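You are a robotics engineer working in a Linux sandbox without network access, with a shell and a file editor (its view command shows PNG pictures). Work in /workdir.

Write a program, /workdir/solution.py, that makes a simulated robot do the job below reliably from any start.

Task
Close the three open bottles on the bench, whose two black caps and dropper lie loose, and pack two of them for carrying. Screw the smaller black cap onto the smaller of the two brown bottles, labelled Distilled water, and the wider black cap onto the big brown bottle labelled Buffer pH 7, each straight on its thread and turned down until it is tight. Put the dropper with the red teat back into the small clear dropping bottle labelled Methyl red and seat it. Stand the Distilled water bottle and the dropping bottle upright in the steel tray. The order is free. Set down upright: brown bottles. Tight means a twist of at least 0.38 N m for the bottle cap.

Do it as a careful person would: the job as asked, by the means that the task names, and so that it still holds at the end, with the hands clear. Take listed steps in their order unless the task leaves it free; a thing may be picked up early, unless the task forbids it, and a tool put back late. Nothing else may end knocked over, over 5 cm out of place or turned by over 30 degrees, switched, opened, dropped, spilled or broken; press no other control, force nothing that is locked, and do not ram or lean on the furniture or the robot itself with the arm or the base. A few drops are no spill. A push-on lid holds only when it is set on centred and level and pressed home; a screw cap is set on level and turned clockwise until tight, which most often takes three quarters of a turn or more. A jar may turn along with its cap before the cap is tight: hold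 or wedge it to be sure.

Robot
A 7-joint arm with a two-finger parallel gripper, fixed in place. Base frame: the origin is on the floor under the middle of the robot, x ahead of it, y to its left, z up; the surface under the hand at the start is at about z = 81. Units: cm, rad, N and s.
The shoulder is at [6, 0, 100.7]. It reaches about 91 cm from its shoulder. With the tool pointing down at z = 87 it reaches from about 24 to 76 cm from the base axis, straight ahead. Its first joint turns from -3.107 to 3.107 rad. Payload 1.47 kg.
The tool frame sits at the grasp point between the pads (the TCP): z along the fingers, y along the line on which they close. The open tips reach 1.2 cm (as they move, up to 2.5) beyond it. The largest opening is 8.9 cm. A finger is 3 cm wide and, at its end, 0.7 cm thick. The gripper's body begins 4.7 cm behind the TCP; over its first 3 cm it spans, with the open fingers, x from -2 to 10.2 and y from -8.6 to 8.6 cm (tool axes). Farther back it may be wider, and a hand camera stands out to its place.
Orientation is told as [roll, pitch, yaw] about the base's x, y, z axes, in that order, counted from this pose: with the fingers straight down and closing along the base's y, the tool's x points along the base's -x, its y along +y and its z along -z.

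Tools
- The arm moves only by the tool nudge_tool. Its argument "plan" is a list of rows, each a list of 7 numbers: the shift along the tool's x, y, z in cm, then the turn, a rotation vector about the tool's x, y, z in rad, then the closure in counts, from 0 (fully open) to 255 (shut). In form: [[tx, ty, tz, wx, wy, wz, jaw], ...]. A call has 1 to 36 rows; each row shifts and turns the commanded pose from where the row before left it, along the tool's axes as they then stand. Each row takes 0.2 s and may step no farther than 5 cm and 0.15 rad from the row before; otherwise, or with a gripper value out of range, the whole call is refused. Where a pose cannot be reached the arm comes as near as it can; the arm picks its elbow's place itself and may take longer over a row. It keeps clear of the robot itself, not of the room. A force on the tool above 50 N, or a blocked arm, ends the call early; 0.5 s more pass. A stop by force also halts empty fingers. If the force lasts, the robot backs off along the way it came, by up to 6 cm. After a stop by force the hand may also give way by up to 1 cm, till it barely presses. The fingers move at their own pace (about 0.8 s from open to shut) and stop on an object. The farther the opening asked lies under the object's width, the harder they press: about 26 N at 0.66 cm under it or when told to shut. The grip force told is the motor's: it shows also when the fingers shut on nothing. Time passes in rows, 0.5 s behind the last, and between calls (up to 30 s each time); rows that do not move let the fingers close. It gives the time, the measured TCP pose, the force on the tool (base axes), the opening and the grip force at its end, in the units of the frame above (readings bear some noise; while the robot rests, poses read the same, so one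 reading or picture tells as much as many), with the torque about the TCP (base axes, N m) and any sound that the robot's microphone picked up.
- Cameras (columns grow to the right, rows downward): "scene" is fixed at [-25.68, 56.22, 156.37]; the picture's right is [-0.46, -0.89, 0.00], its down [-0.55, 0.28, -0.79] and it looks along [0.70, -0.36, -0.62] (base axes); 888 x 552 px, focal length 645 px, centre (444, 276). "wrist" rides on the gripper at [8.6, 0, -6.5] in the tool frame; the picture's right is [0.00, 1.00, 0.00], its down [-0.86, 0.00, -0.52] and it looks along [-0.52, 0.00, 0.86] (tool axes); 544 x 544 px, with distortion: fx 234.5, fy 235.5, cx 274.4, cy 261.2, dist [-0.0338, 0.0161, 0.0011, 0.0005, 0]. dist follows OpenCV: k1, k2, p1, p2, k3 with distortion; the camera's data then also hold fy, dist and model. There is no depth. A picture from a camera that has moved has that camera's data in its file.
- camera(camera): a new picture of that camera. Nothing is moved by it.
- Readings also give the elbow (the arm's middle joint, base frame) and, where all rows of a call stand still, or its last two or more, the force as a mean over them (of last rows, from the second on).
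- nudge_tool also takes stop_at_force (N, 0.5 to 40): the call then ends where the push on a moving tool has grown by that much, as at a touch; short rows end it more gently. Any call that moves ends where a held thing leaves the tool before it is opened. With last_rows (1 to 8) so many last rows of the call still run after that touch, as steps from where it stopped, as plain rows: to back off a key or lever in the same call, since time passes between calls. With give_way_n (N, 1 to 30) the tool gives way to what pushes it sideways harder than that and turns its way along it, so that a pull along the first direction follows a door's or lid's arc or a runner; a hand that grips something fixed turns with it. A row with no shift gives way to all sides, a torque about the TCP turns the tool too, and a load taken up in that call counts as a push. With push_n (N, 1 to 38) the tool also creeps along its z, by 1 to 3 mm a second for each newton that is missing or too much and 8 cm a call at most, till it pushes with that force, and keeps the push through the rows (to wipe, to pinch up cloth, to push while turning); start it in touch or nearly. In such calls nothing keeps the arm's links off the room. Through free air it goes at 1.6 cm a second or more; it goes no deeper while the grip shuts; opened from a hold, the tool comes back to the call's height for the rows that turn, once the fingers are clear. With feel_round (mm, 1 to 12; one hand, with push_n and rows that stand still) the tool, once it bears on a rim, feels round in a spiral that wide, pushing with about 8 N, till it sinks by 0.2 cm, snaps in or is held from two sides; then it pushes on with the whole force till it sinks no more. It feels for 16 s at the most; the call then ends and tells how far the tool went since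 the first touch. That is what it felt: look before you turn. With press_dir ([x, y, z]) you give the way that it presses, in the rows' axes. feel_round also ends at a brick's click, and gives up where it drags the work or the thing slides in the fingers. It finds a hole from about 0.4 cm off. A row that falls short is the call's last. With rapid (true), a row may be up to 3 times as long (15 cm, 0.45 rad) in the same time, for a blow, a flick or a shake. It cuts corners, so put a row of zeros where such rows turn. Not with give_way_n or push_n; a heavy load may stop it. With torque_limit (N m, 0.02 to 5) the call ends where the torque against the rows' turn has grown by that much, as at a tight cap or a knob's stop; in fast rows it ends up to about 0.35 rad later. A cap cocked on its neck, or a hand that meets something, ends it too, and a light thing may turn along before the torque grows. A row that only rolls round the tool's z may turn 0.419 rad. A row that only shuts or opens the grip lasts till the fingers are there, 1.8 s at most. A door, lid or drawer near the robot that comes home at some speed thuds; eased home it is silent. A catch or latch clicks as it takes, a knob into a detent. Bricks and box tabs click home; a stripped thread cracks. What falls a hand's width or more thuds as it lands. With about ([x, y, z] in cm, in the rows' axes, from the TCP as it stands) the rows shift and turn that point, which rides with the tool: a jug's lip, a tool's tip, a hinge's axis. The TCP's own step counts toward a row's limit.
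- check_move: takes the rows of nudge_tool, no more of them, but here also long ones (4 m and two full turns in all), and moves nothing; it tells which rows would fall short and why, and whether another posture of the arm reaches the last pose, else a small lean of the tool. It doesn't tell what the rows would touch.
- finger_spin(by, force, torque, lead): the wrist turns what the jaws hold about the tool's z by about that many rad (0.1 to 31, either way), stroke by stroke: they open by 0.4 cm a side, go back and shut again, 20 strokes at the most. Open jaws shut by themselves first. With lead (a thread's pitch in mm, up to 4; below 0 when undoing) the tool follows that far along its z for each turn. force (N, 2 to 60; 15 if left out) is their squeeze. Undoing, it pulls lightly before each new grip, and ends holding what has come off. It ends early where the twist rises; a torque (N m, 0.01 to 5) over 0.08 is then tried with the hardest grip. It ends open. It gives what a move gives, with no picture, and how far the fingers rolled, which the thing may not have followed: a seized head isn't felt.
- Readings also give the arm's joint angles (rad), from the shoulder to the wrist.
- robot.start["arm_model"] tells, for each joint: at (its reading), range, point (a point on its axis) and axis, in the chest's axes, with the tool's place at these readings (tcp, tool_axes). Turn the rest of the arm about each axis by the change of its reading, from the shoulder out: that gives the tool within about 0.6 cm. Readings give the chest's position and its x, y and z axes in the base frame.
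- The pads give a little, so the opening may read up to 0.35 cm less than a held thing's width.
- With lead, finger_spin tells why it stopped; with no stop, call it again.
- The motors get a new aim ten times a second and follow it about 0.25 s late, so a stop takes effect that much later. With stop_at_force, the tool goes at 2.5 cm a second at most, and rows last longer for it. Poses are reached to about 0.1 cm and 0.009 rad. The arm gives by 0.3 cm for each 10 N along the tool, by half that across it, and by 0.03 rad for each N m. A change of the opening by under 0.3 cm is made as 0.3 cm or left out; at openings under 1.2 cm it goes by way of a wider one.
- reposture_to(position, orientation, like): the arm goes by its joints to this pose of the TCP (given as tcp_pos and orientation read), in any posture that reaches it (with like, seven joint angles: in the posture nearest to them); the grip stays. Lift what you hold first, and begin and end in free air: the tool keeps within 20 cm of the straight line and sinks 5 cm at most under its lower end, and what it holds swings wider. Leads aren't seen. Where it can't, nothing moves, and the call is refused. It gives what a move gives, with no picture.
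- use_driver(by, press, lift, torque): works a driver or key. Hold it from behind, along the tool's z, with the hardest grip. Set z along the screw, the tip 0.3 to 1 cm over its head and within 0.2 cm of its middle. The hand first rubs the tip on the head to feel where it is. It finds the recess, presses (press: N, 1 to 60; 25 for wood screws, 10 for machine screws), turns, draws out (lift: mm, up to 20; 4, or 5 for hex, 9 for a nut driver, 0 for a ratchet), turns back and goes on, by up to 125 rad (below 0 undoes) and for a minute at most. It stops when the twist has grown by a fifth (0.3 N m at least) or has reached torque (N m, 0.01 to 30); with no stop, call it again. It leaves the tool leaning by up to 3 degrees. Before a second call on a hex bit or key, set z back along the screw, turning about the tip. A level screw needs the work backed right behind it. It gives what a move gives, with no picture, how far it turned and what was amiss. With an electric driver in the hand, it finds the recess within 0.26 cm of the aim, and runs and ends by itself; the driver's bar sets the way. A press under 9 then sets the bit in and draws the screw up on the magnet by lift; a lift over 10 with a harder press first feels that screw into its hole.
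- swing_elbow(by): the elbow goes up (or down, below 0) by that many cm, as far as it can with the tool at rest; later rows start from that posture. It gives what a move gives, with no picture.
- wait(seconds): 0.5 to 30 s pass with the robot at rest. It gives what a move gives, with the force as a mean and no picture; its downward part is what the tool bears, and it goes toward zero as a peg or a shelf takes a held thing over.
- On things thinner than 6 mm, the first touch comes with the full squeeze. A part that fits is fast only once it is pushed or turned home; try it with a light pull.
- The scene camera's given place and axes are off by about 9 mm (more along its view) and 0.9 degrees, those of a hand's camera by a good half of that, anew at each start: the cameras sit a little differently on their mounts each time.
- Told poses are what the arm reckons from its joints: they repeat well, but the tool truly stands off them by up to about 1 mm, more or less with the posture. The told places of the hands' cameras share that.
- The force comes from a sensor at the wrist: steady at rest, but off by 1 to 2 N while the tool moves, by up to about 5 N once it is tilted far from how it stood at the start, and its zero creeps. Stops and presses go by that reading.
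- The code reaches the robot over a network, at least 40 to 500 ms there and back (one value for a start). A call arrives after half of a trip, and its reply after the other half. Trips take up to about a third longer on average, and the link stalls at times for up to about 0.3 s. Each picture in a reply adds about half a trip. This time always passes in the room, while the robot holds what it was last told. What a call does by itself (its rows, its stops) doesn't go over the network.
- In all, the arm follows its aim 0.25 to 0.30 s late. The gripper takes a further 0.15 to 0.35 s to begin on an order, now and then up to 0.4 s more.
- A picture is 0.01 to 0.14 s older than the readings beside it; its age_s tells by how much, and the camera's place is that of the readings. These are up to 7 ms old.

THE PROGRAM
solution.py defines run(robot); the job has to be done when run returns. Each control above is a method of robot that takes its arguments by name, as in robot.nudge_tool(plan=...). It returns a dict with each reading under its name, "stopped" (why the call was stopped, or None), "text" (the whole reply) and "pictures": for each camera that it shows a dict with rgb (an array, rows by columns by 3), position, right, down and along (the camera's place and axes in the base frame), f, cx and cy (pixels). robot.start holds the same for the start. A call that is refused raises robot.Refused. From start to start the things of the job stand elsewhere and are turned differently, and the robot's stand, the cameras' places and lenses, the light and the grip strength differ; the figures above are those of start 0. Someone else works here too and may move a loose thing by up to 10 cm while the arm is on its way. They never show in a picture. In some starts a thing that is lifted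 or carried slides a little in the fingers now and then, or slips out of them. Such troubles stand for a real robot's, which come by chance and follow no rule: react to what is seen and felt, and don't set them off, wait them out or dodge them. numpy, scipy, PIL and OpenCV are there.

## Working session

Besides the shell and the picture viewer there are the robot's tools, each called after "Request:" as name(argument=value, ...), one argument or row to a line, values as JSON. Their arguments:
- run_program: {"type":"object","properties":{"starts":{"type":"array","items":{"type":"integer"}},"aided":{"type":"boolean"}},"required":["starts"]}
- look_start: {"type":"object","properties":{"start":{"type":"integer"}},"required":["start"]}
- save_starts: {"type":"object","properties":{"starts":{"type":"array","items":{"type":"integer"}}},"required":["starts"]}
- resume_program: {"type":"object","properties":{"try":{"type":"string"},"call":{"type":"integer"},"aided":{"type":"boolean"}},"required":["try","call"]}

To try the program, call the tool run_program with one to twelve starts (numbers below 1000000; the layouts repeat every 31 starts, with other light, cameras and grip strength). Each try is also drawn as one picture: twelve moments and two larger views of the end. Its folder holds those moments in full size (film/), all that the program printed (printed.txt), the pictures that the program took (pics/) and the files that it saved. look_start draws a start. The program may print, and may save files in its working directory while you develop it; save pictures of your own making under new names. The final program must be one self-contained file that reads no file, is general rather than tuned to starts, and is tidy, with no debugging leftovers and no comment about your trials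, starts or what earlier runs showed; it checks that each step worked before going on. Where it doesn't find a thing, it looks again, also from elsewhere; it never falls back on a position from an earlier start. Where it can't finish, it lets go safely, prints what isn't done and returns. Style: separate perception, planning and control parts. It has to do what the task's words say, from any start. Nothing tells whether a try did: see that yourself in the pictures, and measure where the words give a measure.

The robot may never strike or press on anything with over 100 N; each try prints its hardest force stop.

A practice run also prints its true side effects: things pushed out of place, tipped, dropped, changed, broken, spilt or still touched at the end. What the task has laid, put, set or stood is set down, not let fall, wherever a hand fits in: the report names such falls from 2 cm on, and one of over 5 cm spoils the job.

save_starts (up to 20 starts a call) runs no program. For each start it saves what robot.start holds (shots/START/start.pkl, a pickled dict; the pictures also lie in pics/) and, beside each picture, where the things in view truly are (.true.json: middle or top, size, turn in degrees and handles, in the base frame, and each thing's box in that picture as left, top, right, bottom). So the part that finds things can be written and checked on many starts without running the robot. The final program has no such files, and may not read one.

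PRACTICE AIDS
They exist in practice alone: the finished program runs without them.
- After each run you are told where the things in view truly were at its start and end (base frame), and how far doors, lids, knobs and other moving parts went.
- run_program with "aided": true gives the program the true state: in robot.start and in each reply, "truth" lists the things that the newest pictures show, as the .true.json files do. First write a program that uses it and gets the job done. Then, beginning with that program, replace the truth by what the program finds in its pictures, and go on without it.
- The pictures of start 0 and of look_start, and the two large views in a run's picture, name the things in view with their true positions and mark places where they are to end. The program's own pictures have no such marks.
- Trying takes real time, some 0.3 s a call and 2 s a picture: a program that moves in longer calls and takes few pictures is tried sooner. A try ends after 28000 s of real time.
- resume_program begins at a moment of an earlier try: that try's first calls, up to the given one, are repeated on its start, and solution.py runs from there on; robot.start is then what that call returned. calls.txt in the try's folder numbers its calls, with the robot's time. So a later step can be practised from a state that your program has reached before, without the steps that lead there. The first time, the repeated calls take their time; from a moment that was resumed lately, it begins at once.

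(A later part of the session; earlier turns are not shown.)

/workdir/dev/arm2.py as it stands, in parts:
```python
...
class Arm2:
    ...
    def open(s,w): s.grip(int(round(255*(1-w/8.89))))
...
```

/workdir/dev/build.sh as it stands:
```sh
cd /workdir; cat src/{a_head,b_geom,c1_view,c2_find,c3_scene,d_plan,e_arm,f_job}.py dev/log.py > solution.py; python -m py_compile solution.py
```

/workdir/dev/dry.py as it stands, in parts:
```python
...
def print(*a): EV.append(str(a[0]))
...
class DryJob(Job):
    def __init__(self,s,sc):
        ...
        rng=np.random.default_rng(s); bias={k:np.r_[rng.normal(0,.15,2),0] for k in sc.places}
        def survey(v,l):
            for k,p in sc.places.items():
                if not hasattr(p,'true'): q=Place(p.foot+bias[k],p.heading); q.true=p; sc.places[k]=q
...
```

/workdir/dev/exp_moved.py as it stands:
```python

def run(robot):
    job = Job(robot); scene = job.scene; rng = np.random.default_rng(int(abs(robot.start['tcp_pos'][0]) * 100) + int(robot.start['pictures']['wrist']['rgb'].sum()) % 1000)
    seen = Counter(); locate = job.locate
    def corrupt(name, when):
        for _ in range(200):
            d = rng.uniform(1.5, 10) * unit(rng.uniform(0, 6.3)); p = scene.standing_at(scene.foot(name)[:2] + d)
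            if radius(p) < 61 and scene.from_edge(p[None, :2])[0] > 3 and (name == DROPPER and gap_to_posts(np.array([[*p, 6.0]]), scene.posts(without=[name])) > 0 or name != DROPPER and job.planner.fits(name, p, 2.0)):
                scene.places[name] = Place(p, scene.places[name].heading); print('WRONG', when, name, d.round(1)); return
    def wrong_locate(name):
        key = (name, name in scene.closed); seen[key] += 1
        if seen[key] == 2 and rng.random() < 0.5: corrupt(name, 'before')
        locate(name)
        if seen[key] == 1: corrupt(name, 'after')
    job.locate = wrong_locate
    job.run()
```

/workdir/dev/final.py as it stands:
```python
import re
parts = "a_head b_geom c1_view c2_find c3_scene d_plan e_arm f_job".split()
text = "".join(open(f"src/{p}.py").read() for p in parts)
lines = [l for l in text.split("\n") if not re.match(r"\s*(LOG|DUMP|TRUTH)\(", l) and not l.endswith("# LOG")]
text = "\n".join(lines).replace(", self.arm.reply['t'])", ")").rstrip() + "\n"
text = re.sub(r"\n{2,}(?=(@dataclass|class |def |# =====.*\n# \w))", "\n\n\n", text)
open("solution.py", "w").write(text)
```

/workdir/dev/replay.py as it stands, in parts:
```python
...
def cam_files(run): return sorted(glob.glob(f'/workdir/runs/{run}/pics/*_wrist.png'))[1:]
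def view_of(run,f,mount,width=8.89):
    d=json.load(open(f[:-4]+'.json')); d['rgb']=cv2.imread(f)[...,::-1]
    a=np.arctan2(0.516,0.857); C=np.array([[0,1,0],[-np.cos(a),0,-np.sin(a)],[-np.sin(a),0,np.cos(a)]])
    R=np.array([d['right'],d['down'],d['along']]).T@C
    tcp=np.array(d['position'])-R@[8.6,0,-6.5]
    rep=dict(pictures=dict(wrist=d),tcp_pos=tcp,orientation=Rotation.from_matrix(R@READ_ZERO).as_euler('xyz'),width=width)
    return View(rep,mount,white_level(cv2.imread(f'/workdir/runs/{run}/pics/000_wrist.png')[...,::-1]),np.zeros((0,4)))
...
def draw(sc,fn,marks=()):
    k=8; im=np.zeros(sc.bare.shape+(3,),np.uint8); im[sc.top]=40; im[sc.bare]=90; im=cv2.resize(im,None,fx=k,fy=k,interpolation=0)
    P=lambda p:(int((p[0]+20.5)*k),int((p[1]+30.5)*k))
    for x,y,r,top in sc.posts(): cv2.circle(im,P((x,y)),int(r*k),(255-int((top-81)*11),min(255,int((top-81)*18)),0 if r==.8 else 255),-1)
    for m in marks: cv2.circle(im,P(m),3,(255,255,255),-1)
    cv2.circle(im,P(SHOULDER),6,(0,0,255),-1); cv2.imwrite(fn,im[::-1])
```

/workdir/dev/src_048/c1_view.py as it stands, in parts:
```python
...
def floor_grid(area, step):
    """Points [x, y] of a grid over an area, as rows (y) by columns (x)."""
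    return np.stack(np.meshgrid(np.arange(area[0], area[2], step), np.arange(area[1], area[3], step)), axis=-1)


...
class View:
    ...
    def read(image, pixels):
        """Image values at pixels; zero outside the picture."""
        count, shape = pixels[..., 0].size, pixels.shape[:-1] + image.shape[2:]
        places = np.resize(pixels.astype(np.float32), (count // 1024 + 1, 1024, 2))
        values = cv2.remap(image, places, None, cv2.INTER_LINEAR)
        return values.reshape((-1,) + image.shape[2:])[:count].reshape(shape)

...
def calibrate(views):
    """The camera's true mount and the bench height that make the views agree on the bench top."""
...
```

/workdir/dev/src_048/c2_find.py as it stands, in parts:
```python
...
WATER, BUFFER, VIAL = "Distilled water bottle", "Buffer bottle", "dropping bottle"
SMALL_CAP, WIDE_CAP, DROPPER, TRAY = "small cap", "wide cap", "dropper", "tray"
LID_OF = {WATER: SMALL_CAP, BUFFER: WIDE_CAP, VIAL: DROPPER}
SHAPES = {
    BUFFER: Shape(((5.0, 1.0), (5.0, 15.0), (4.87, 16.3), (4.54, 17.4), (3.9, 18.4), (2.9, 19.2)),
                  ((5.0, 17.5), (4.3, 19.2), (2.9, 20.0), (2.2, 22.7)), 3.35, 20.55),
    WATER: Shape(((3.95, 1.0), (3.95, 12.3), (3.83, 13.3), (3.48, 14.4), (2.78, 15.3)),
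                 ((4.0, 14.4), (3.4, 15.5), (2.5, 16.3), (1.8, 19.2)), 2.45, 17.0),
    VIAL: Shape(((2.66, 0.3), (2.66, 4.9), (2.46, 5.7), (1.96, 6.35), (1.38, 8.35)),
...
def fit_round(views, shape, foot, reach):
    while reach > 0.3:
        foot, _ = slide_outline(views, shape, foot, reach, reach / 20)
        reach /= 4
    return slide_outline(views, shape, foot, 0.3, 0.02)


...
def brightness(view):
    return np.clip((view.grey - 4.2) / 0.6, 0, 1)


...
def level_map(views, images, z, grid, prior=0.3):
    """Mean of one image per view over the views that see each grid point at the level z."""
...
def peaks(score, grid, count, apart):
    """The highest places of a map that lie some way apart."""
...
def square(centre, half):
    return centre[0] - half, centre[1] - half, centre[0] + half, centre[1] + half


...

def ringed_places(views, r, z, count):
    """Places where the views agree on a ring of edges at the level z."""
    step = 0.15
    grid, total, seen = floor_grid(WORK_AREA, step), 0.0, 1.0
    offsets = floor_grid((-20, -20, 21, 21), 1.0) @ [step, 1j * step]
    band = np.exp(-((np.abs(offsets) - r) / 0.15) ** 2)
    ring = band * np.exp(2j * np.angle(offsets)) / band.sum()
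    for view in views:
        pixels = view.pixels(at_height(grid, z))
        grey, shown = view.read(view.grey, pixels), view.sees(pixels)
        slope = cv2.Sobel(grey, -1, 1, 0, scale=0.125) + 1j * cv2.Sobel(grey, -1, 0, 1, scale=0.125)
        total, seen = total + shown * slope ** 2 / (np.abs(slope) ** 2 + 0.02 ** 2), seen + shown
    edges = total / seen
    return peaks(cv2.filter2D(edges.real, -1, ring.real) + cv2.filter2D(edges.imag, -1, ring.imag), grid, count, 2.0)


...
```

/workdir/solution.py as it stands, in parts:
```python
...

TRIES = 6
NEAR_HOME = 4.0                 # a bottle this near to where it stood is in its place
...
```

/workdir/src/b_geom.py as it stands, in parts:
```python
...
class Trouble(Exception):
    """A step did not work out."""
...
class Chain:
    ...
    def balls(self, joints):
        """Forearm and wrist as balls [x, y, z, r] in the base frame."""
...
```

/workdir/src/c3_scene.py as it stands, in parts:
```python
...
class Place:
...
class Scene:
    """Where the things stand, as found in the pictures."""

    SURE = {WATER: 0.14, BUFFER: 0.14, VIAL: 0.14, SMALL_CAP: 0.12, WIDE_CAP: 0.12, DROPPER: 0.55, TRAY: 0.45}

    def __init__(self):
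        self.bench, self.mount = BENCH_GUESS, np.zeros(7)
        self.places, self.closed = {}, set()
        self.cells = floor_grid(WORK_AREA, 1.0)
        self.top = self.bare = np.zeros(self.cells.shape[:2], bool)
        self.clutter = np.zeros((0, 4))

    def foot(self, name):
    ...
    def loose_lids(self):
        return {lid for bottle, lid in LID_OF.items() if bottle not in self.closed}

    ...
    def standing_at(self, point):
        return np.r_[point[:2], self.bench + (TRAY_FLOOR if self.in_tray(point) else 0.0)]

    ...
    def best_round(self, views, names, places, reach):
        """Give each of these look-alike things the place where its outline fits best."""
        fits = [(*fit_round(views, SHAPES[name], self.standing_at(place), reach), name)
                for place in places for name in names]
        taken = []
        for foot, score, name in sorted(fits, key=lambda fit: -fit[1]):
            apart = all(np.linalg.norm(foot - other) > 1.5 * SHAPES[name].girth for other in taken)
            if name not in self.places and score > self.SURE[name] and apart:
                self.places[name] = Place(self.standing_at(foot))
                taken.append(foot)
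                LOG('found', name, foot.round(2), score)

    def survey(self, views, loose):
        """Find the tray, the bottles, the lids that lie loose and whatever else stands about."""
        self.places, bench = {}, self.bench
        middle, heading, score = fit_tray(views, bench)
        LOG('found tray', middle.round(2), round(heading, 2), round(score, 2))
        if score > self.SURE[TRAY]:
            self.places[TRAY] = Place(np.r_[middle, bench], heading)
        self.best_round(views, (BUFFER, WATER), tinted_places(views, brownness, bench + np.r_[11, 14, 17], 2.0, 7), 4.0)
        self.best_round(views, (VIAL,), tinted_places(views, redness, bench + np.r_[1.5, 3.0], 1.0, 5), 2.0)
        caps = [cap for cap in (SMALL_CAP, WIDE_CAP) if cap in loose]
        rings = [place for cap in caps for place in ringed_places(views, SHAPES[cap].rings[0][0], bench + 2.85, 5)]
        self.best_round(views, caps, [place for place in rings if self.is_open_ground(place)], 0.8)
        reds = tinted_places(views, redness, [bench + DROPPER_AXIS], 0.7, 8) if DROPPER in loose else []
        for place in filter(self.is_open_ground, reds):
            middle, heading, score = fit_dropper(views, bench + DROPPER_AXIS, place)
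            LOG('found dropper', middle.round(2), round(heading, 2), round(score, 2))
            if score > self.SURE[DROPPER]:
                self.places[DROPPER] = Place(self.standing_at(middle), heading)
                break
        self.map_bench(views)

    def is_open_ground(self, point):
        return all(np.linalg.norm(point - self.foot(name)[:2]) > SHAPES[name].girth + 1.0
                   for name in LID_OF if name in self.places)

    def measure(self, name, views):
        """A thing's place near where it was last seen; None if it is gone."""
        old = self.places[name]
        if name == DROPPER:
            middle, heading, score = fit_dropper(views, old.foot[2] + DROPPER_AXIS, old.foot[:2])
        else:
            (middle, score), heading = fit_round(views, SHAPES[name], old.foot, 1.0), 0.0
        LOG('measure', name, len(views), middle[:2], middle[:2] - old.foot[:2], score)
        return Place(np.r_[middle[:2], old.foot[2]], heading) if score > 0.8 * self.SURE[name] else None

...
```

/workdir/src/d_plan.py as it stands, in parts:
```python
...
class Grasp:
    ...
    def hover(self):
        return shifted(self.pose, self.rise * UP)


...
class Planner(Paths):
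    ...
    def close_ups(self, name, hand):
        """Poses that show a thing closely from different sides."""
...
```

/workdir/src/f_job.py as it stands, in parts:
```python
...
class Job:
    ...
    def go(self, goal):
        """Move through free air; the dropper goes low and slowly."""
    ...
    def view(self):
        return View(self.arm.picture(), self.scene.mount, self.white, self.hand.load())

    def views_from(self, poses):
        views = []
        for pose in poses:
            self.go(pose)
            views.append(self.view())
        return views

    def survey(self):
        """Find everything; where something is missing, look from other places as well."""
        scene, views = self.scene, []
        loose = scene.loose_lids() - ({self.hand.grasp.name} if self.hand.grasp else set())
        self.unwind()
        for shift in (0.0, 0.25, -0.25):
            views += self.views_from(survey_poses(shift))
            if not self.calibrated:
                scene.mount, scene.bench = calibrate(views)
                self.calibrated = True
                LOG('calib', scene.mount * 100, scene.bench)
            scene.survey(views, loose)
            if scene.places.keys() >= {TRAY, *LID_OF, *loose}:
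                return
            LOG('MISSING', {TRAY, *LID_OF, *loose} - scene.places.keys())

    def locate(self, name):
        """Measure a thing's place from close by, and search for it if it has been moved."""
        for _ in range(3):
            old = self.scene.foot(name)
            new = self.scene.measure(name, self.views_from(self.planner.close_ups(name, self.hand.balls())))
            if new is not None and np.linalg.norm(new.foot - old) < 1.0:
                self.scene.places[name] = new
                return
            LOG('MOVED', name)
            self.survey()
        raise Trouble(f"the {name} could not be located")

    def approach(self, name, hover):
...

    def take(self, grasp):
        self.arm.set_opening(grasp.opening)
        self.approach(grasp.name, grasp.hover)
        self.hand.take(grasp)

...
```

```bash
cd /workdir; python - <<'E'
import re,glob,numpy as np,collections
D=collections.defaultdict(list)
for f in glob.glob('runs/04[02689]_start*/log.txt'):
    for l in open(f):
        m=re.match(r'measure (.*) (\d) \[(.*?)\] \[(.*?)\] (.*)',l)
        if m: D[m[1],int(m[2])].append((np.linalg.norm(np.array(m[4].split(),float)),float(m[5])))
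for k in sorted(D):
    a=np.array(D[k]); print(k,len(a),'shift',np.percentile(a[:,0],[50,90,99,100]).round(2),'score',np.percentile(a[:,1],[0,1,10,50]).round(2))
E
```

```text
('Buffer bottle', 1) 80 shift [0.07 0.12 0.19 0.22] score [0.24 0.25 0.28 0.32]
('Buffer bottle', 3) 86 shift [0.11 0.22 0.37 0.45] score [0.25 0.25 0.32 0.35]
('Distilled water bottle', 1) 99 shift [0.11 0.22 0.26 0.47] score [0.2  0.21 0.24 0.28]
('Distilled water bottle', 3) 99 shift [0.07 0.16 0.41 0.45] score [0.22 0.24 0.28 0.31]
('dropper', 1) 54 shift [0.29 0.39 0.49 0.51] score [0.77 0.78 0.88 0.89]
('dropper', 3) 54 shift [0.05 0.1  0.15 0.2 ] score [0.77 0.77 0.87 0.89]
('dropping bottle', 1) 51 shift [0.07 0.13 0.21 0.24] score [0.22 0.22 0.23 0.26]
('dropping bottle', 3) 111 shift [0.05 0.1  0.16 0.18] score [0.14 0.17 0.27 0.33]
('small cap', 1) 92 shift [0.08 0.14 0.19 0.2 ] score [0.18 0.22 0.24 0.28]
('small cap', 3) 46 shift [0.05 0.1  0.25 0.32] score [0.16 0.16 0.18 0.2 ]
('wide cap', 1) 124 shift [0.07 0.14 0.16 0.17] score [0.21 0.22 0.24 0.27]
('wide cap', 3) 62 shift [0.07 0.11 0.23 0.35] score [0.2  0.2  0.23 0.25]
```

```bash
cd /workdir; for s in 408 418; do echo "--- $s"; grep -E "^(RELOC|found small|measure small|Looking|set down|TEXT|peck 0|carry)" runs/056_start$s/log.txt | cut -c1-130 | head -30; ls runs/056_start$s | tr '\n' ' '; done
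cat > dev/x4.py <<'E'
exec(open('/workdir/dev/replay.py').read())
def load(f):
    d=pickle.load(open(f,'rb')); sc=Scene(); sc.places={k:Place(*v) for k,v in d['places'].items()}
    for k in 'bench mount closed top bare clutter'.split(): setattr(sc,k,d[k])
    return sc
if __name__=='__main__':
    ims=[]
    for f in sys.argv[1:]:
        draw(load(f),'view/a.png'); ims.append(cv2.imread('view/a.png')[60:700,150:800])
    cv2.imwrite('view/a.png',np.hstack(ims))
E
python dev/x4.py runs/056_start408/dump1.pkl runs/056_start418/dump1.pkl
```

```text
--- 408
found small cap [49.62 45.54 81.4 ] 0.36
measure small cap 3 [49.52 45.44] [-0.1 -0.1] 0.19
RELOCATE small cap [46.91 43.51 81.4 ] [38.   34.   81.05]
measure small cap 3 [45.73 45.1 ] [-0.61 -0.34] 0.02
found small cap [49.58 45.58 81.4 ] 0.36
measure small cap 3 [49.53 45.43] [-0.05 -0.15] 0.19
measure small cap 1 [49.4 45.4] [-0.13 -0.03] 0.21
set down stopped in row 13: the force on the tool changed by as much  [ 0.03 -0.02 -0.12] [ 0.  -0.6  0.7] 0.8
measure small cap 3 [38.05 34.  ] [0.05 0.  ] 0.2
measure small cap 1 [38.05 34.05] [0.   0.05] 0.16
measure small cap 1 [38.08 34.22] [0.03 0.22] 0.22
peck 0 [ 0.   -0.   -1.17] 3.33
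Looking again: the cap has slid in the fingers. 249.5
found small cap [51.64 66.62 81.05] 0.25
measure small cap 3 [51.49 66.47] [-0.15 -0.15] 0.17
RELOCATE small cap [51.49 66.47 81.05] [36.   62.   81.05]
measure small cap 3 [51.49 66.47] [0. 0.] 0.16
measure small cap 1 [51.61 66.65] [0.12 0.18] 0.2
set down stopped in row 10: the force on the tool changed by as much  [0.07 0.02 0.24] [ 1.  -0.3  0.7] 1.3
measure small cap 3 [35.85 62.25] [-0.15  0.25] 0.15
measure small cap 1 [35.54 62.23] [-0.31 -0.02] 0.11
Looking again: the fingers met something on their way down. 438.9
found small cap [35.96 62.19 81.05] 0.25
measure small cap 3 [35.87 62.27] [-0.09  0.08] 0.12
RELOCATE small cap [35.87 62.27 81.05] [26.   64.   81.05]
measure small cap 3 [35.72 62.42] [-0.15  0.15] 0.13
measure small cap 1 [35.42 62.17] [-0.3  -0.25] 0.15
set down stopped in row 11: the force on the tool changed by as much  [0.04 0.03 0.04] [-0.3  0.2  0.3] 1.1
measure small cap 3 [26.28 64.09] [0.28 0.09] 0.17
measure small cap 1 [26.33 63.99] [ 0.05 -0.1 ] 0.13
calls.txt dump0.pkl dump1.pkl dump2.pkl dump3.pkl dump4.pkl dump5.pkl dump6.pkl dump7.pkl film film.png log.txt pics printed.txt solution.py trace.txt --- 418
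found small cap [49.36 45.36 81.37] 0.36
measure small cap 3 [49.46 45.26] [ 0.1 -0.1] 0.21
RELOCATE small cap [46.49 43.88 81.37] [38.   34.   81.02]
measure small cap 3 [46.68 43.44] [ 0.19 -0.44] 0.03
found small cap [49.37 45.34 81.37] 0.37
measure small cap 3 [49.47 45.24] [ 0.1 -0.1] 0.2
measure small cap 1 [49.39 45.16] [-0.08 -0.08] 0.18
set down stopped in row 13: the force on the tool changed by as much  [ 0.03  0.01 -0.08] [ 0.  -0.6  1.2] 0.1
measure small cap 3 [38.1 34.1] [0.1 0.1] 0.19
measure small cap 1 [38.18 34.12] [0.08 0.02] 0.13
measure small cap 1 [38.15 34.15] [0.05 0.05] 0.2
peck 0 [ 0.01  0.01 -0.44] 3.35
Looking again: the cap did not go over the neck. 466.4
found small cap [51.33 66.36 81.02] 0.24
found small cap [51.41 66.38 81.02] 0.25
measure small cap 3 [51.41 66.33] [ 0.   -0.05] 0.16
Looking again: there is no room to take the small cap. 609.8
found small cap [51.37 66.36 81.02] 0.25
measure small cap 3 [51.47 66.31] [ 0.1  -0.05] 0.18
Looking again: there is no room to take the small cap. 715.4
found small cap [51.33 66.36 81.02] 0.25
Looking again: the wide cap is no longer where it was. 830.4
found small cap [51.26 66.36 81.02] 0.25
found small cap [51.39 66.38 81.02] 0.25
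peck 0 [ 0.02  0.06 -1.48] 4.29
found small cap [51.43 66.4  81.02] 0.25
Looking again: the dropper is no longer where it was. 1142.8
found small cap [51.36 66.31 81.02] 0.25
TEXT 1290.3 stopped in row 28: the force on the tool changed by as much as was asked; the commanded pose now lies on the row's lin
found small cap [51.37 66.38 81.02] 0.25
calls.txt dump0.pkl dump1.pkl dump2.pkl dump3.pkl dump4.pkl dump5.pkl dump6.pkl dump7.pkl dump8.pkl film film.png log.txt pics printed.txt solution.py trace.txt 
```

View /workdir/view/a.png

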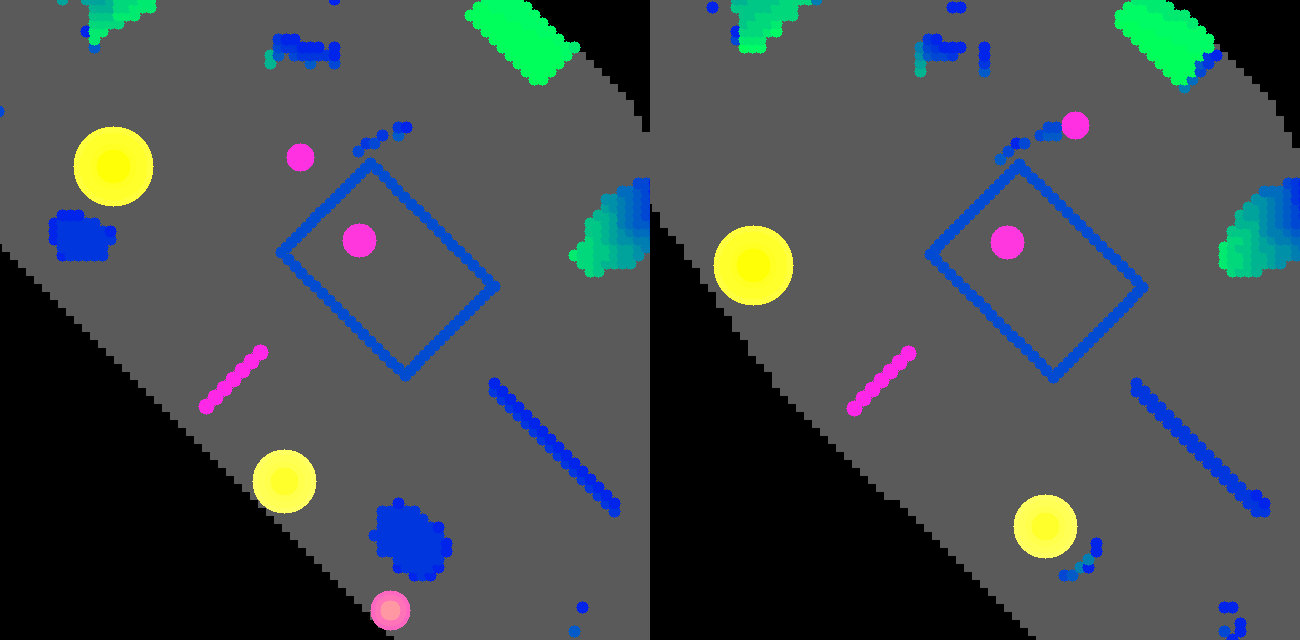

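View /workdir/runs/056_start408/film.png

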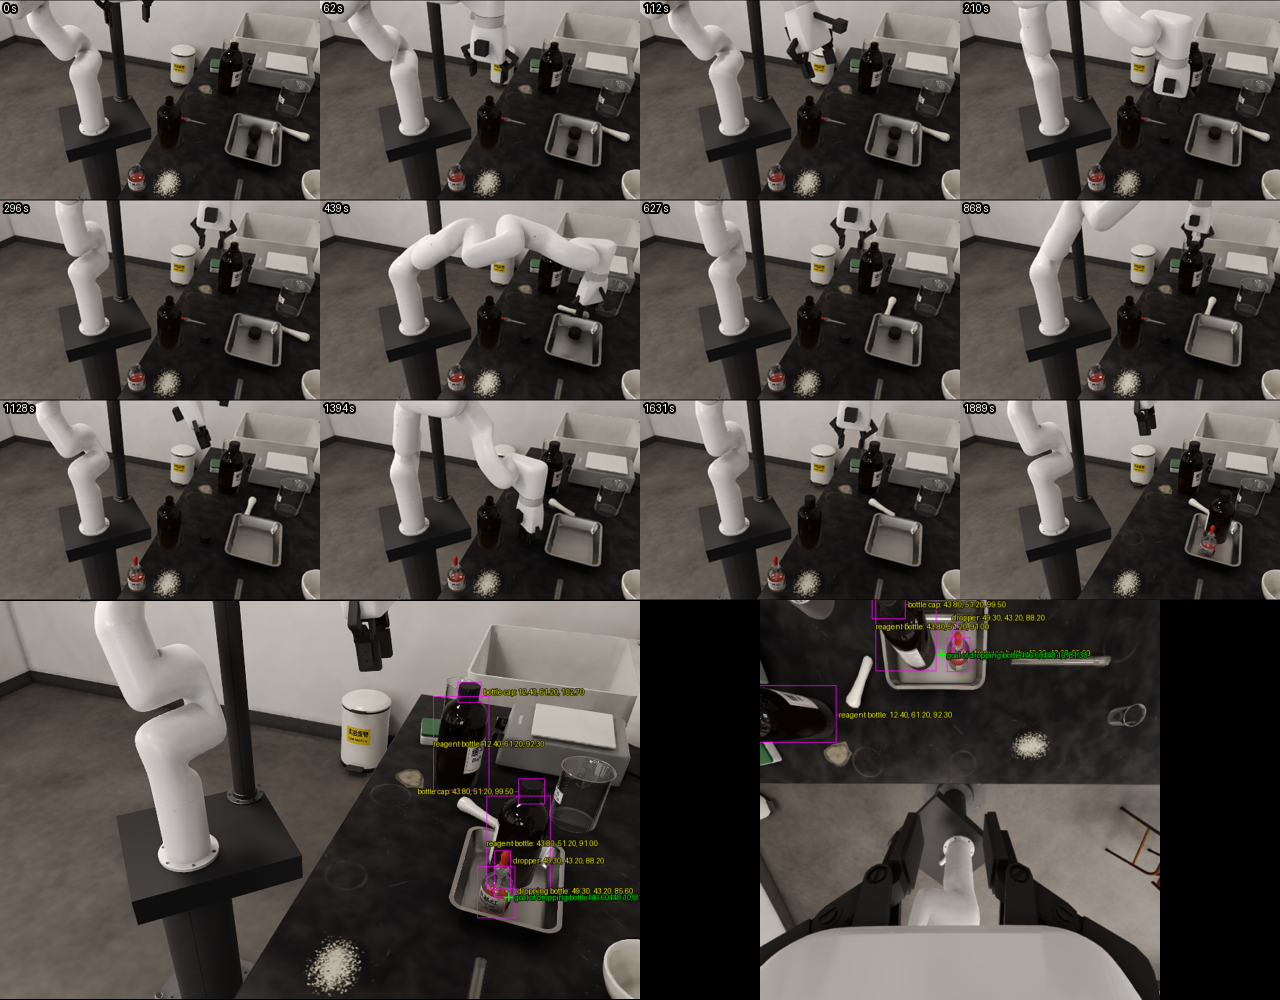

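```bash
cd /workdir; cat > dev/x5.py <<'E'
exec(open('/workdir/dev/replay.py').read())
def surveys(run):
    F=cam_files(run); P=np.array([json.load(open(f[:-4]+'.json'))['position'] for f in F]); return F,[i for i in range(len(F)-6) if np.abs(P[i:i+7]-P[:7]).max()<1.0]
for run,ks in (('056_start408',(2,3)),('056_start418',(2,3)),('056_start410',(0,5,6)),('055_start412',(0,)),('055_start416',(0,)),('055_start421',(0,)),('055_start413',(0,)),('054_start402',(0,))):
    F,S=surveys(run); mount,bench=calibrate([view_of(run,f,np.zeros(7)) for f in F[:7]])
    for k in ks:
        views=[view_of(run,f,mount,6.0) for f in F[S[k]:S[k]+7]]; sc=Scene(); sc.bench=bench; sc.survey(views,set()); images=[brightness(v) for v in views]
        print(run,k)
        for cap in (SMALL_CAP,WIDE_CAP):
            out=[]
            for i,p in enumerate(ringed_places(views,SHAPES[cap].rings[0][0],bench+2.85,12)):
                if not sc.is_open_ground(p): continue
                foot,score=fit_round(views,SHAPES[cap],sc.standing_at(p),0.8)
                b=level_map(views,images,bench+2.85,floor_grid(square(foot,1.0),0.5)).mean()
                if score>0.07: out.append('#%d(%.0f,%.0f) s%.2f b%.2f'%(i,foot[0],foot[1],score,b))
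            print('   ',cap,' | '.join(out))
E
python dev/x5.py
```

```text
056_start408 2
    small cap #0(38,34) s0.23 b0.00 | #1(52,67) s0.25 b0.95 | #6(-5,65) s0.12 b0.33 | #7(8,50) s0.10 b0.73 | #11(-11,68) s0.13 b0.08
    wide cap #0(43,52) s0.32 b0.00 | #1(51,66) s0.18 b0.94 | #2(38,34) s0.15 b0.00 | #5(-16,81) s0.10 b0.04 | #7(35,52) s0.08 b0.37 | #8(-6,65) s0.11 b0.33 | #10(-4,68) s0.10 b0.20 | #11(73,4) s0.08 b0.02
056_start408 3
    small cap #0(38,34) s0.24 b0.00 | #1(36,62) s0.25 b0.93 | #8(8,50) s0.10 b0.71 | #9(-5,65) s0.12 b0.36 | #11(-3,68) s0.10 b0.23
    wide cap #0(43,52) s0.32 b0.00 | #1(38,34) s0.14 b0.00 | #4(36,62) s0.16 b0.92 | #5(-16,81) s0.11 b0.06 | #8(-6,65) s0.11 b0.35 | #10(73,4) s0.08 b0.02 | #11(35,52) s0.08 b0.35
056_start418 2
    small cap #0(38,34) s0.21 b0.00 | #1(51,66) s0.25 b0.95 | #6(-13,80) s0.07 b0.31 | #7(38,77) s0.08 b0.00
    wide cap #0(43,52) s0.33 b0.00 | #1(51,66) s0.19 b0.94 | #3(38,34) s0.15 b0.00 | #6(58,47) s0.11 b0.35 | #8(25,31) s0.08 b0.10 | #9(88,42) s0.07 b0.87
056_start418 3
    small cap #0(38,34) s0.21 b0.00 | #1(51,66) s0.26 b0.95 | #5(35,51) s0.07 b0.39 | #7(-17,79) s0.07 b0.24 | #9(70,4) s0.13 b0.34 | #11(-13,80) s0.07 b0.37
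    wide cap #0(43,52) s0.33 b0.00 | #1(51,66) s0.20 b0.94 | #3(38,34) s0.14 b0.00 | #4(-16,80) s0.09 b0.08 | #7(58,47) s0.10 b0.34 | #10(71,4) s0.21 b0.20
056_start410 0
    small cap #0(49,45) s0.39 b0.00 | #1(51,66) s0.25 b0.94 | #4(-5,65) s0.11 b0.44 | #6(50,42) s0.09 b0.55 | #8(1,85) s0.07 b0.17 | #10(39,77) s0.07 b0.00 | #11(70,4) s0.12 b0.38
    wide cap #0(43,52) s0.35 b0.00 | #1(49,45) s0.25 b0.00 | #3(51,66) s0.18 b0.93 | #4(-16,80) s0.13 b0.01 | #5(78,-18) s0.09 b0.01 | #7(-6,65) s0.11 b0.46 | #8(8,51) s0.12 b0.82 | #9(-10,68) s0.10 b0.23
056_start410 5
    small cap #0(51,66) s0.25 b0.94 | #3(-5,65) s0.11 b0.51 | #5(70,4) s0.14 b0.34 | #6(39,77) s0.07 b0.00
    wide cap #0(43,52) s0.35 b0.00 | #2(51,66) s0.18 b0.93 | #3(-15,80) s0.13 b0.07 | #5(-6,65) s0.10 b0.52 | #7(-10,68) s0.10 b0.37 | #8(73,4) s0.08 b0.03 | #9(71,4) s0.22 b0.24 | #10(35,51) s0.08 b0.37
056_start410 6
    small cap #0(51,66) s0.26 b0.94 | #3(-5,65) s0.11 b0.48 | #4(-14,81) s0.10 b0.18 | #10(70,4) s0.13 b0.39
    wide cap #0(38,34) s0.25 b0.00 | #2(51,66) s0.18 b0.93 | #3(-16,80) s0.13 b0.12 | #5(-6,65) s0.11 b0.50 | #6(8,51) s0.11 b0.83 | #8(71,4) s0.19 b0.25 | #9(35,52) s0.08 b0.45
055_start412 0
    small cap #0(50,38) s0.35 b0.00 | #1(52,59) s0.26 b0.95 | #4(70,-3) s0.14 b0.46 | #5(37,67) s0.08 b0.17 | #6(47,53) s0.08 b0.52 | #7(65,16) s0.09 b0.00 | #9(-11,61) s0.14 b0.35 | #10(-3,61) s0.09 b0.31 | #11(59,40) s0.08 b0.33
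    wide cap #0(43,45) s0.34 b0.00 | #2(49,38) s0.24 b0.00 | #3(51,59) s0.18 b0.93 | #4(58,40) s0.09 b0.10 | #5(-10,61) s0.12 b0.32 | #6(73,-4) s0.10 b0.17 | #7(71,-3) s0.18 b0.38 | #11(-4,61) s0.08 b0.34
055_start416 0
    small cap #0(43,45) s0.35 b0.00 | #1(45,66) s0.23 b0.94 | #5(64,5) s0.13 b0.35 | #7(4,52) s0.11 b0.86 | #11(12,28) s0.08 b0.48
    wide cap #0(36,52) s0.31 b0.00 | #1(42,45) s0.23 b0.00 | #2(44,66) s0.16 b0.94 | #3(3,51) s0.07 b0.93 | #5(64,4) s0.20 b0.32 | #9(28,51) s0.09 b0.50
055_start421 0
    small cap #0(46,42) s0.36 b0.00 | #1(48,63) s0.25 b0.93 | #4(32,72) s0.07 b0.15 | #5(-6,63) s0.07 b0.47 | #7(-7,64) s0.15 b0.47 | #8(67,1) s0.14 b0.42 | #11(-3,82) s0.11 b0.09
    wide cap #0(40,48) s0.33 b0.00 | #1(46,41) s0.24 b0.00 | #2(48,62) s0.18 b0.89 | #4(67,1) s0.18 b0.35 | #5(-8,64) s0.14 b0.45 | #6(67,1) s0.21 b0.35 | #7(6,49) s0.08 b0.68 | #8(32,72) s0.08 b0.11 | #9(31,48) s0.08 b0.45 | #11(-19,77) s0.10 b0.04
055_start413 0
    small cap #0(46,42) s0.36 b0.00 | #1(48,63) s0.25 b0.91 | #5(-7,64) s0.15 b0.62 | #6(67,1) s0.13 b0.60
    wide cap #0(40,48) s0.32 b0.00 | #1(46,41) s0.24 b0.02 | #2(48,62) s0.18 b0.92 | #5(-7,64) s0.15 b0.61 | #6(31,48) s0.07 b0.57 | #8(-19,77) s0.11 b0.31 | #10(67,1) s0.18 b0.51 | #11(-9,62) s0.13 b0.72
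054_start402 0
    small cap #0(49,45) s0.38 b0.00 | #1(51,66) s0.25 b0.95 | #4(70,4) s0.13 b0.58 | #7(-11,68) s0.12 b0.50
    wide cap #0(43,52) s0.34 b0.00 | #1(49,45) s0.24 b0.00 | #3(51,66) s0.19 b0.95 | #5(-16,80) s0.07 b0.06 | #6(71,4) s0.20 b0.45 | #7(35,51) s0.09 b0.53 | #8(58,47) s0.09 b0.43 | #11(-18,87) s0.10 b0.01
```

```bash
cd /workdir; cp -r src dev/src_055; python - <<'E'
def sub(p,a,b):
    s=open(p).read(); assert a in s,(p,a); open(p,'w').write(s.replace(a,b))
sub('src/c2_find.py','''def ringed_places(views, r, z, count):
    """Places where the views agree on a ring of edges at the level z."""''','''def black_discs(views, r, z, count):
    """Places where the views agree on a ring of edges round a dark middle, at the level z."""''')
sub('src/c2_find.py','''    return peaks(cv2.filter2D(edges.real, -1, ring.real) + cv2.filter2D(edges.imag, -1, ring.imag), grid, count, 2.0)
''','''    rings = cv2.filter2D(edges.real, -1, ring.real) + cv2.filter2D(edges.imag, -1, ring.imag)
    images = [brightness(view) for view in views]
    return [place for place in peaks(rings, grid, count, 2.0)
            if level_map(views, images, z, floor_grid(square(place, 0.9), 0.2)).mean() < 0.12]
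''')
p='src/c3_scene.py'
sub(p,'''    SURE = {WATER: 0.14, BUFFER: 0.14, VIAL: 0.14, SMALL_CAP: 0.12, WIDE_CAP: 0.12, DROPPER: 0.55, TRAY: 0.45}
''','''    # Least scores for finding a thing anywhere, and for knowing it again near its place.
    FOUND = {WATER: 0.14, BUFFER: 0.14, VIAL: 0.14, SMALL_CAP: 0.15, WIDE_CAP: 0.15, DROPPER: 0.55, TRAY: 0.45}
    KNOWN = {WATER: 0.11, BUFFER: 0.11, VIAL: 0.11, SMALL_CAP: 0.09, WIDE_CAP: 0.09, DROPPER: 0.44}
''')
sub(p,'0.8 * self.SURE[name]','self.KNOWN[name]'); sub(p,'self.SURE','self.FOUND')
sub(p,'''        rings = [place for cap in caps for place in ringed_places(views, SHAPES[cap].rings[0][0], bench + 2.85, 5)]
        self.best_round(views, caps, [place for place in rings if self.is_open_ground(place)], 0.8)
''','''        discs = [place for cap in caps for place in black_discs(views, SHAPES[cap].rings[0][0], bench + 2.85, 8)]
        self.best_round(views, caps, [place for place in discs if self.is_open_ground(place)], 0.8)
''')
sub(p,'''    def survey(self, views, loose):
        """Find the tray, the bottles, the lids that lie loose and whatever else stands about."""
        self.places, bench = {}, self.bench
''','''    def survey(self, views):
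        """Find the tray, the bottles, the lids that lie loose and whatever else stands about."""
        self.places, bench, loose = {}, self.bench, self.loose_lids()
''')
sub(p,'''    def measure(self, name, views):
        """A thing's place near where it was last seen; None if it is gone."""
''','''    def measure(self, name, views):
        """A thing's exact place, which has to be where it was last seen."""
''')
sub(p,'''        return Place(np.r_[middle[:2], old.foot[2]], heading) if score > self.KNOWN[name] else None

    def still_there(self, name, views):
        new = self.measure(name, views)
        return new is not None and np.linalg.norm(new.foot - self.foot(name)) < 0.8
''','''        if score < self.KNOWN[name] or np.linalg.norm(middle[:2] - old.foot[:2]) > 0.8:
            raise Trouble(f"the {name} is no longer where it was")
        return Place(np.r_[middle[:2], old.foot[2]], heading)
''')
p='src/f_job.py'
s=open(p).read()
a=s.index("    def locate(self, name):"); b=s.index("    def take(self, grasp):")
s=s[:a]+'''    def locate(self, name):
        """Measure a thing's place from close by."""
        views = self.views_from(self.planner.close_ups(name, self.hand.balls()))
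        self.scene.places[name] = self.scene.measure(name, views)

    def approach(self, name, hover):
        """Go to just over a thing and see that it is still there."""
        self.go(hover)
        self.clear_height = hover[2]
        self.scene.measure(name, [self.view()])

'''+s[b:]
open(p,'w').write(s)
sub(p,'''        loose = scene.loose_lids() - ({self.hand.grasp.name} if self.hand.grasp else set())
''','''        wanted = {TRAY, *LID_OF, *scene.loose_lids()}
''')
sub(p,'''            scene.survey(views, loose)
            if scene.places.keys() >= {TRAY, *LID_OF, *loose}:
                return
            LOG('MISSING', {TRAY, *LID_OF, *loose} - scene.places.keys())''','''            scene.survey(views)
            if scene.places.keys() >= wanted:
                return
            LOG('MISSING', wanted - scene.places.keys())''')
sub('dev/dry.py','def survey(v,l):','def survey(v):')
E
cat > dev/x6.py <<'E'
exec(open('/workdir/dev/replay.py').read())
def surveys(run):
    F=cam_files(run); P=np.array([json.load(open(f[:-4]+'.json'))['position'] for f in F]); return F,[i for i in range(len(F)-6) if np.abs(P[i:i+7]-P[:7]).max()<1.0]
found=[]
def LOG(*a):
    if a[0]=='found' and 'cap' in a[1]: found.append('%s (%.0f,%.0f) %.2f'%(a[1],a[2][0],a[2][1],a[3]))
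cases=[('056_start408',(2,3)),('056_start418',(2,)),('056_start410',(6,))]+[(r.split('/')[-1],(0,)) for r in sorted(glob.glob('runs/05[45]_start*'))]
for run,ks in cases[int(sys.argv[1])::2]:
    F,S=surveys(run); mount,bench=calibrate([view_of(run,f,np.zeros(7)) for f in F[:7]])
    for k in ks:
        views=[view_of(run,f,mount,6.0) for f in F[S[k]:S[k]+7]]; sc=Scene(); sc.bench=bench; found.clear(); sc.survey(views); images=[brightness(v) for v in views]
        print(run,k,found,[round(float(level_map(views,images,bench+2.85,floor_grid(square(sc.foot(c),0.9),0.2)).mean()),3) for c in (SMALL_CAP,WIDE_CAP) if c in sc.places],flush=True)
E
python dev/x6.py 0 & python dev/x6.py 1; wait
```

```text
056_start408 2 ['wide cap (43,52) 0.32', 'small cap (38,34) 0.23'] [0.0, 0.0]
056_start418 2 ['wide cap (43,52) 0.33', 'small cap (38,34) 0.22'] [0.0, 0.0]
056_start408 3 ['wide cap (43,52) 0.32', 'small cap (38,34) 0.24'] [0.0, 0.0]
054_start400 0 ['small cap (50,38) 0.35', 'wide cap (43,45) 0.35'] [0.0, 0.0]
056_start410 6 ['wide cap (38,34) 0.25'] [0.0]
054_start402 0 ['small cap (49,45) 0.38', 'wide cap (43,52) 0.34'] [0.0, 0.0]
054_start401 0 ['small cap (42,45) 0.38', 'wide cap (36,52) 0.33'] [0.0, 0.002]
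054_start404 0 ['small cap (50,52) 0.36', 'wide cap (43,59) 0.33'] [0.001, 0.0]
054_start403 0 ['wide cap (47,48) 0.36', 'small cap (53,42) 0.35'] [0.0, 0.0]
054_start406 0 ['small cap (57,45) 0.33', 'wide cap (50,52) 0.32'] [0.0, 0.0]
054_start405 0 ['small cap (50,52) 0.36', 'wide cap (43,59) 0.32'] [0.0, 0.0]
054_start408 0 ['small cap (50,46) 0.36', 'wide cap (43,52) 0.32'] [0.0, 0.0]
054_start407 0 ['small cap (49,52) 0.39', 'wide cap (43,59) 0.36'] [0.0, 0.0]
054_start410 0 ['small cap (49,45) 0.39', 'wide cap (43,52) 0.35'] [0.0, 0.0]
054_start409 0 ['small cap (53,42) 0.37', 'wide cap (47,48) 0.35'] [0.0, 0.0]
055_start404 0 ['small cap (50,52) 0.36', 'wide cap (43,59) 0.34'] [0.001, 0.0]
054_start411 0 ['small cap (50,52) 0.32', 'wide cap (43,59) 0.30'] [0.0, 0.0]
055_start413 0 ['small cap (46,42) 0.36', 'wide cap (40,48) 0.32'] [0.0, 0.0]
055_start412 0 ['small cap (50,38) 0.35', 'wide cap (43,45) 0.34'] [0.0, 0.0]
055_start415 0 ['small cap (46,49) 0.38', 'wide cap (40,55) 0.34'] [0.001, 0.001]
055_start414 0 ['small cap (46,49) 0.38', 'wide cap (40,55) 0.34'] [0.0, 0.0]
055_start417 0 ['small cap (42,45) 0.34', 'wide cap (36,52) 0.32'] [0.0, 0.0]
055_start416 0 ['small cap (43,45) 0.35', 'wide cap (36,52) 0.31'] [0.0, 0.0]
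055_start419 0 ['small cap (49,45) 0.35', 'wide cap (43,52) 0.32'] [0.0, 0.0]
055_start418 0 ['small cap (49,45) 0.36', 'wide cap (43,52) 0.33'] [0.0, 0.0]
055_start421 0 ['small cap (46,42) 0.36', 'wide cap (40,48) 0.33'] [0.0, 0.0]
055_start420 0 ['small cap (49,45) 0.34', 'wide cap (43,52) 0.31'] [0.0, 0.0]
055_start427 0 ['small cap (50,52) 0.37', 'wide cap (43,59) 0.35'] [0.0, 0.0]
```

```bash
cd /workdir; cat > dev/x7.py <<'E'
exec(open('/workdir/dev/replay.py').read())
G=[]
for d in sorted(glob.glob('runs/04[02689]_start*')+glob.glob('runs/025_start*')):
    run=d.split('/')[-1]; L=open(d+'/log.txt').read().split('\n') if glob.glob(d+'/log.txt') else []
    c=[l for l in L if l.startswith('calib')]
    if not c: continue
    l=c[0]; mount=np.array(l[l.index('[')+1:l.index(']')].split(),float)/100; bench=float(l.split()[-1])
    views=[view_of(run,f,mount) for f in cam_files(run)[:7]]
    for cap in ('small cap','wide cap'):
        m=[re.match(r'found %s \[\s*([-\d.]+)\s+([-\d.]+)'%cap,l) for l in L]; m=[x for x in m if x]
        if not m: continue
        g=floor_grid(square(np.array([float(m[0][1]),float(m[0][2])]),.9),.2)
        G.append((level_map(views,[v.grey for v in views],bench+2.85,g,1e-6).mean(),max(level_map([v],[v.grey],bench+2.85,g,1e-6).mean() for v in views),level_map(views,[brightness(v) for v in views],bench+2.85,g).mean()))
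G=np.array(G); print(len(G)); print(np.percentile(G,[0,10,50,90,100],axis=0).T.round(3))
E
python dev/x7.py
```

```text
104
[[3.67 3.77 3.93 4.04 4.15]
 [3.75 3.87 4.03 4.14 4.26]
 [0.   0.   0.   0.   0.03]]
```

```bash
cd /workdir; sed -i 's/square(place, 0.9), 0.2)).mean() < 0.12\]/square(place, 0.9), 0.2)).mean() < 0.2]/' src/c2_find.py; grep -n "mean() < 0.2" src/c2_find.py; python dev/final.py; python dev/lint.py; bash dev/build.sh; cat dev/exp_moved.py >> solution.py; sed -i 's/^TRIES = 6/TRIES = 8/' solution.py
```

```text
160:            if level_map(views, images, z, floor_grid(square(place, 0.9), 0.2)).mean() < 0.2]
```

Request:
run_program(
  starts=[408,418,410],
  aided=true,
)

```text
start 408: the program ran to its end; ended at 1368 s after 628 calls; force stops 0; side effects: none; picture: runs/057_start408/film.png
truly, at the start (base frame, cm): reagent bottle middle [33.8, 21.7, 90.6], turned -106.0 degrees; reagent bottle middle [12.4, 61.1, 92.3], turned 124.0 degrees; dropping bottle middle [46.9, 5.5, 85.2], turned 51.0 degrees; steel tray top [46.6, 48.1, 81.3], turned -45.0 degrees
truly, at the end (base frame, cm): reagent bottle middle [43.7, 51.3, 91.0], turned -100.0 degrees; reagent bottle middle [12.3, 61.2, 92.3], turned 120.0 degrees; dropping bottle middle [49.2, 43.2, 85.6], turned 14.0 degrees; steel tray top [46.6, 48.1, 81.3], turned -45.0 degrees; bottle cap middle [43.7, 51.3, 99.5], turned 125.0 degrees; dropper middle [49.2, 43.2, 88.2], turned 118.0 degrees; bottle cap middle [12.3, 61.2, 102.7], turned 81.0 degrees
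truly, parts that move: stirrer plate stir dial turns from 0 (shut) to 180 (open) degrees: 0 at the start, 0 to 0 on the way, 0 at the end; stirrer plate heat dial turns from 270 (shut) to 0 (open) degrees: 270 at the start, 270 to 270 on the way, 270 at the end; end socket cover turns from 0 (shut) to 140 (open) degrees: -0 at the start, -0 to -0 on the way, -0 at the end; end cupboard right drawer slides from 0 (shut) to 360 (open) mm: 0 at the start, 0 to 0 on the way, 0 at the end
WRONG after Distilled water bottle [-1.6 -0.2]
WRONG after small cap [-0.6 -2.8]
Looking again: the small cap is no longer where it was. 79.5
WRONG before Distilled water bottle [ 5.9 -2. ]
Looking again: the Distilled water bottle is no longer where it was. 134.1
WRONG before small cap [-3.4 -0.8]
Looking again: the small cap is no longer where it was. 204.7
WRONG after Buffer bottle [ 5.2 -1.6]
WRONG after wide cap [-0.5 -3.3]
Looking again: the wide cap is no longer where it was. 295.3
The wide cap is on, with a twist of 0.58 N m.
WRONG after dropping bottle [ 6.4 -1.3]
WRONG after dropper [-8.5  2.3]
Looking again: the dropper is no longer where it was. 561.3
WRONG before dropping bottle [ 5.4 -1.4]
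Looking again: the dropping bottle is no longer where it was. 617.8
WRONG before dropper [-2.2  3.4]
Looking again: the dropper is no longer where it was. 693.6
The small cap is on, with a twist of 0.46 N m.
WRONG after Distilled water bottle [4.6 2.6]
Looking again: the Distilled water bottle is no longer where it was. 935.8
WRONG after dropping bottle [ 7.5 -2.9]
Looking again: the dropping bottle is no longer where it was. 1226.5
All done. 1367.9

start 418: the program ran to its end; ended at 1342 s after 603 calls; force stops 0; side effects: none; picture: runs/057_start418/film.png
truly, at the start (base frame, cm): reagent bottle middle [47.7, 16.1, 90.6], turned 56.0 degrees; reagent bottle middle [11.2, 48.9, 92.3], turned -131.0 degrees; dropping bottle middle [55.4, -0.7, 85.2], turned 69.0 degrees; steel tray top [46.6, 48.1, 81.3], turned -45.0 degrees
truly, at the end (base frame, cm): reagent bottle middle [43.5, 51.2, 91.0], turned 56.0 degrees; reagent bottle middle [11.1, 48.9, 92.3], turned -128.0 degrees; dropping bottle middle [49.1, 43.1, 85.6], turned 40.0 degrees; steel tray top [46.6, 48.1, 81.3], turned -45.0 degrees; bottle cap middle [43.5, 51.2, 99.5], turned 91.0 degrees; bottle cap middle [11.1, 48.9, 102.7], turned 92.0 degrees; dropper middle [49.1, 43.1, 88.2], turned 118.0 degrees
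truly, parts that move: end socket cover turns from 0 (shut) to 140 (open) degrees: -0 at the start, -0 to -0 on the way, -0 at the end; stirrer plate stir dial turns from 0 (shut) to 180 (open) degrees: 0 at the start, 0 to 0 on the way, 0 at the end; stirrer plate heat dial turns from 270 (shut) to 0 (open) degrees: 270 at the start, 270 to 270 on the way, 270 at the end; end cupboard right drawer slides from 0 (shut) to 360 (open) mm: 0 at the start, 0 to 0 on the way, 0 at the end
WRONG after Distilled water bottle [-2.9 -1.2]
WRONG after small cap [-0.5 -3.6]
Looking again: there is no room to take the small cap. 76.2
The small cap is on, with a twist of 0.43 N m.
WRONG after Buffer bottle [2.6 4. ]
WRONG after wide cap [-2.4 -1.6]
WRONG before wide cap [ 2.  -1.5]
Looking again: the wide cap is no longer where it was. 398.6
The wide cap is on, with a twist of 0.63 N m.
WRONG after Distilled water bottle [1.  2.4]
Looking again: the Distilled water bottle is no longer where it was. 630.4
WRONG before Distilled water bottle [-7.5  6.3]
Looking again: the Distilled water bottle is no longer where it was. 684.5
WRONG after dropping bottle [4.7 1.3]
WRONG after dropper [ 1.2 -3.7]
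Looking again: the dropper is no longer where it was. 862.8
WRONG before dropping bottle [ 2.2 -0.5]
Looking again: the dropping bottle is no longer where it was. 924.4
WRONG after dropping bottle [ 1.2 -1.6]
Looking again: the dropping bottle is no longer where it was. 1138.5
WRONG before dropping bottle [ 1.1 -2. ]
Looking again: the dropping bottle is no longer where it was. 1194.3
All done. 1341.6

start 410: the program ran to its end; ended at 1256 s after 553 calls; force stops 0; side effects: none; picture: runs/057_start410/film.png
truly, at the start (base frame, cm): reagent bottle middle [52.5, 9.8, 90.6], turned 148.0 degrees; reagent bottle middle [18.6, 51.2, 92.3], turned 144.0 degrees; dropping bottle middle [30.8, 19.9, 85.2], turned -156.0 degrees; steel tray top [46.6, 48.1, 81.3], turned -45.0 degrees
truly, at the end (base frame, cm): reagent bottle middle [43.6, 51.0, 91.0], turned 173.0 degrees; reagent bottle middle [18.7, 51.2, 92.3], turned 147.0 degrees; dropping bottle middle [49.2, 43.0, 85.6], turned 135.0 degrees; steel tray top [46.7, 48.1, 81.3], turned -45.0 degrees; bottle cap middle [18.7, 51.2, 102.7], turned 69.0 degrees; bottle cap middle [43.6, 51.0, 99.5], turned 125.0 degrees; dropper middle [49.2, 43.0, 88.2], turned 116.0 degrees
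truly, parts that move: stirrer plate stir dial turns from 0 (shut) to 180 (open) degrees: 0 at the start, 0 to 0 on the way, 0 at the end; stirrer plate heat dial turns from 270 (shut) to 0 (open) degrees: 270 at the start, 270 to 270 on the way, 270 at the end; end socket cover turns from 0 (shut) to 140 (open) degrees: -0 at the start, -0 to -0 on the way, -0 at the end; end cupboard right drawer slides from 0 (shut) to 360 (open) mm: 0 at the start, 0 to 0 on the way, 0 at the end
WRONG after Distilled water bottle [-0.1 -6.9]
WRONG after small cap [-2.6 -0.9]
Looking again: the small cap is no longer where it was. 87.8
WRONG before Distilled water bottle [8.1 3.3]
Looking again: the Distilled water bottle is no longer where it was. 149.9
The small cap is on, with a twist of 0.45 N m.
WRONG after Buffer bottle [2.8 4.8]
WRONG after wide cap [ 3.1 -6.1]
Looking again: the wide cap is no longer where it was. 422.9
The wide cap is on, with a twist of 0.61 N m.
WRONG after Distilled water bottle [ 0.6 -3.8]
Looking again: the Distilled water bottle is no longer where it was. 673.1
WRONG after dropping bottle [-1.6  5.2]
WRONG after dropper [9.1 2.1]
WRONG before dropping bottle [1.5 0.6]
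Looking again: the dropping bottle is no longer where it was. 876.3
WRONG after dropping bottle [2.3 3.3]
Looking again: the dropping bottle is no longer where it was. 1070.3
WRONG before dropping bottle [0.3 1.8]
Looking again: the dropping bottle is no longer where it was. 1120.4
All done. 1255.8
```

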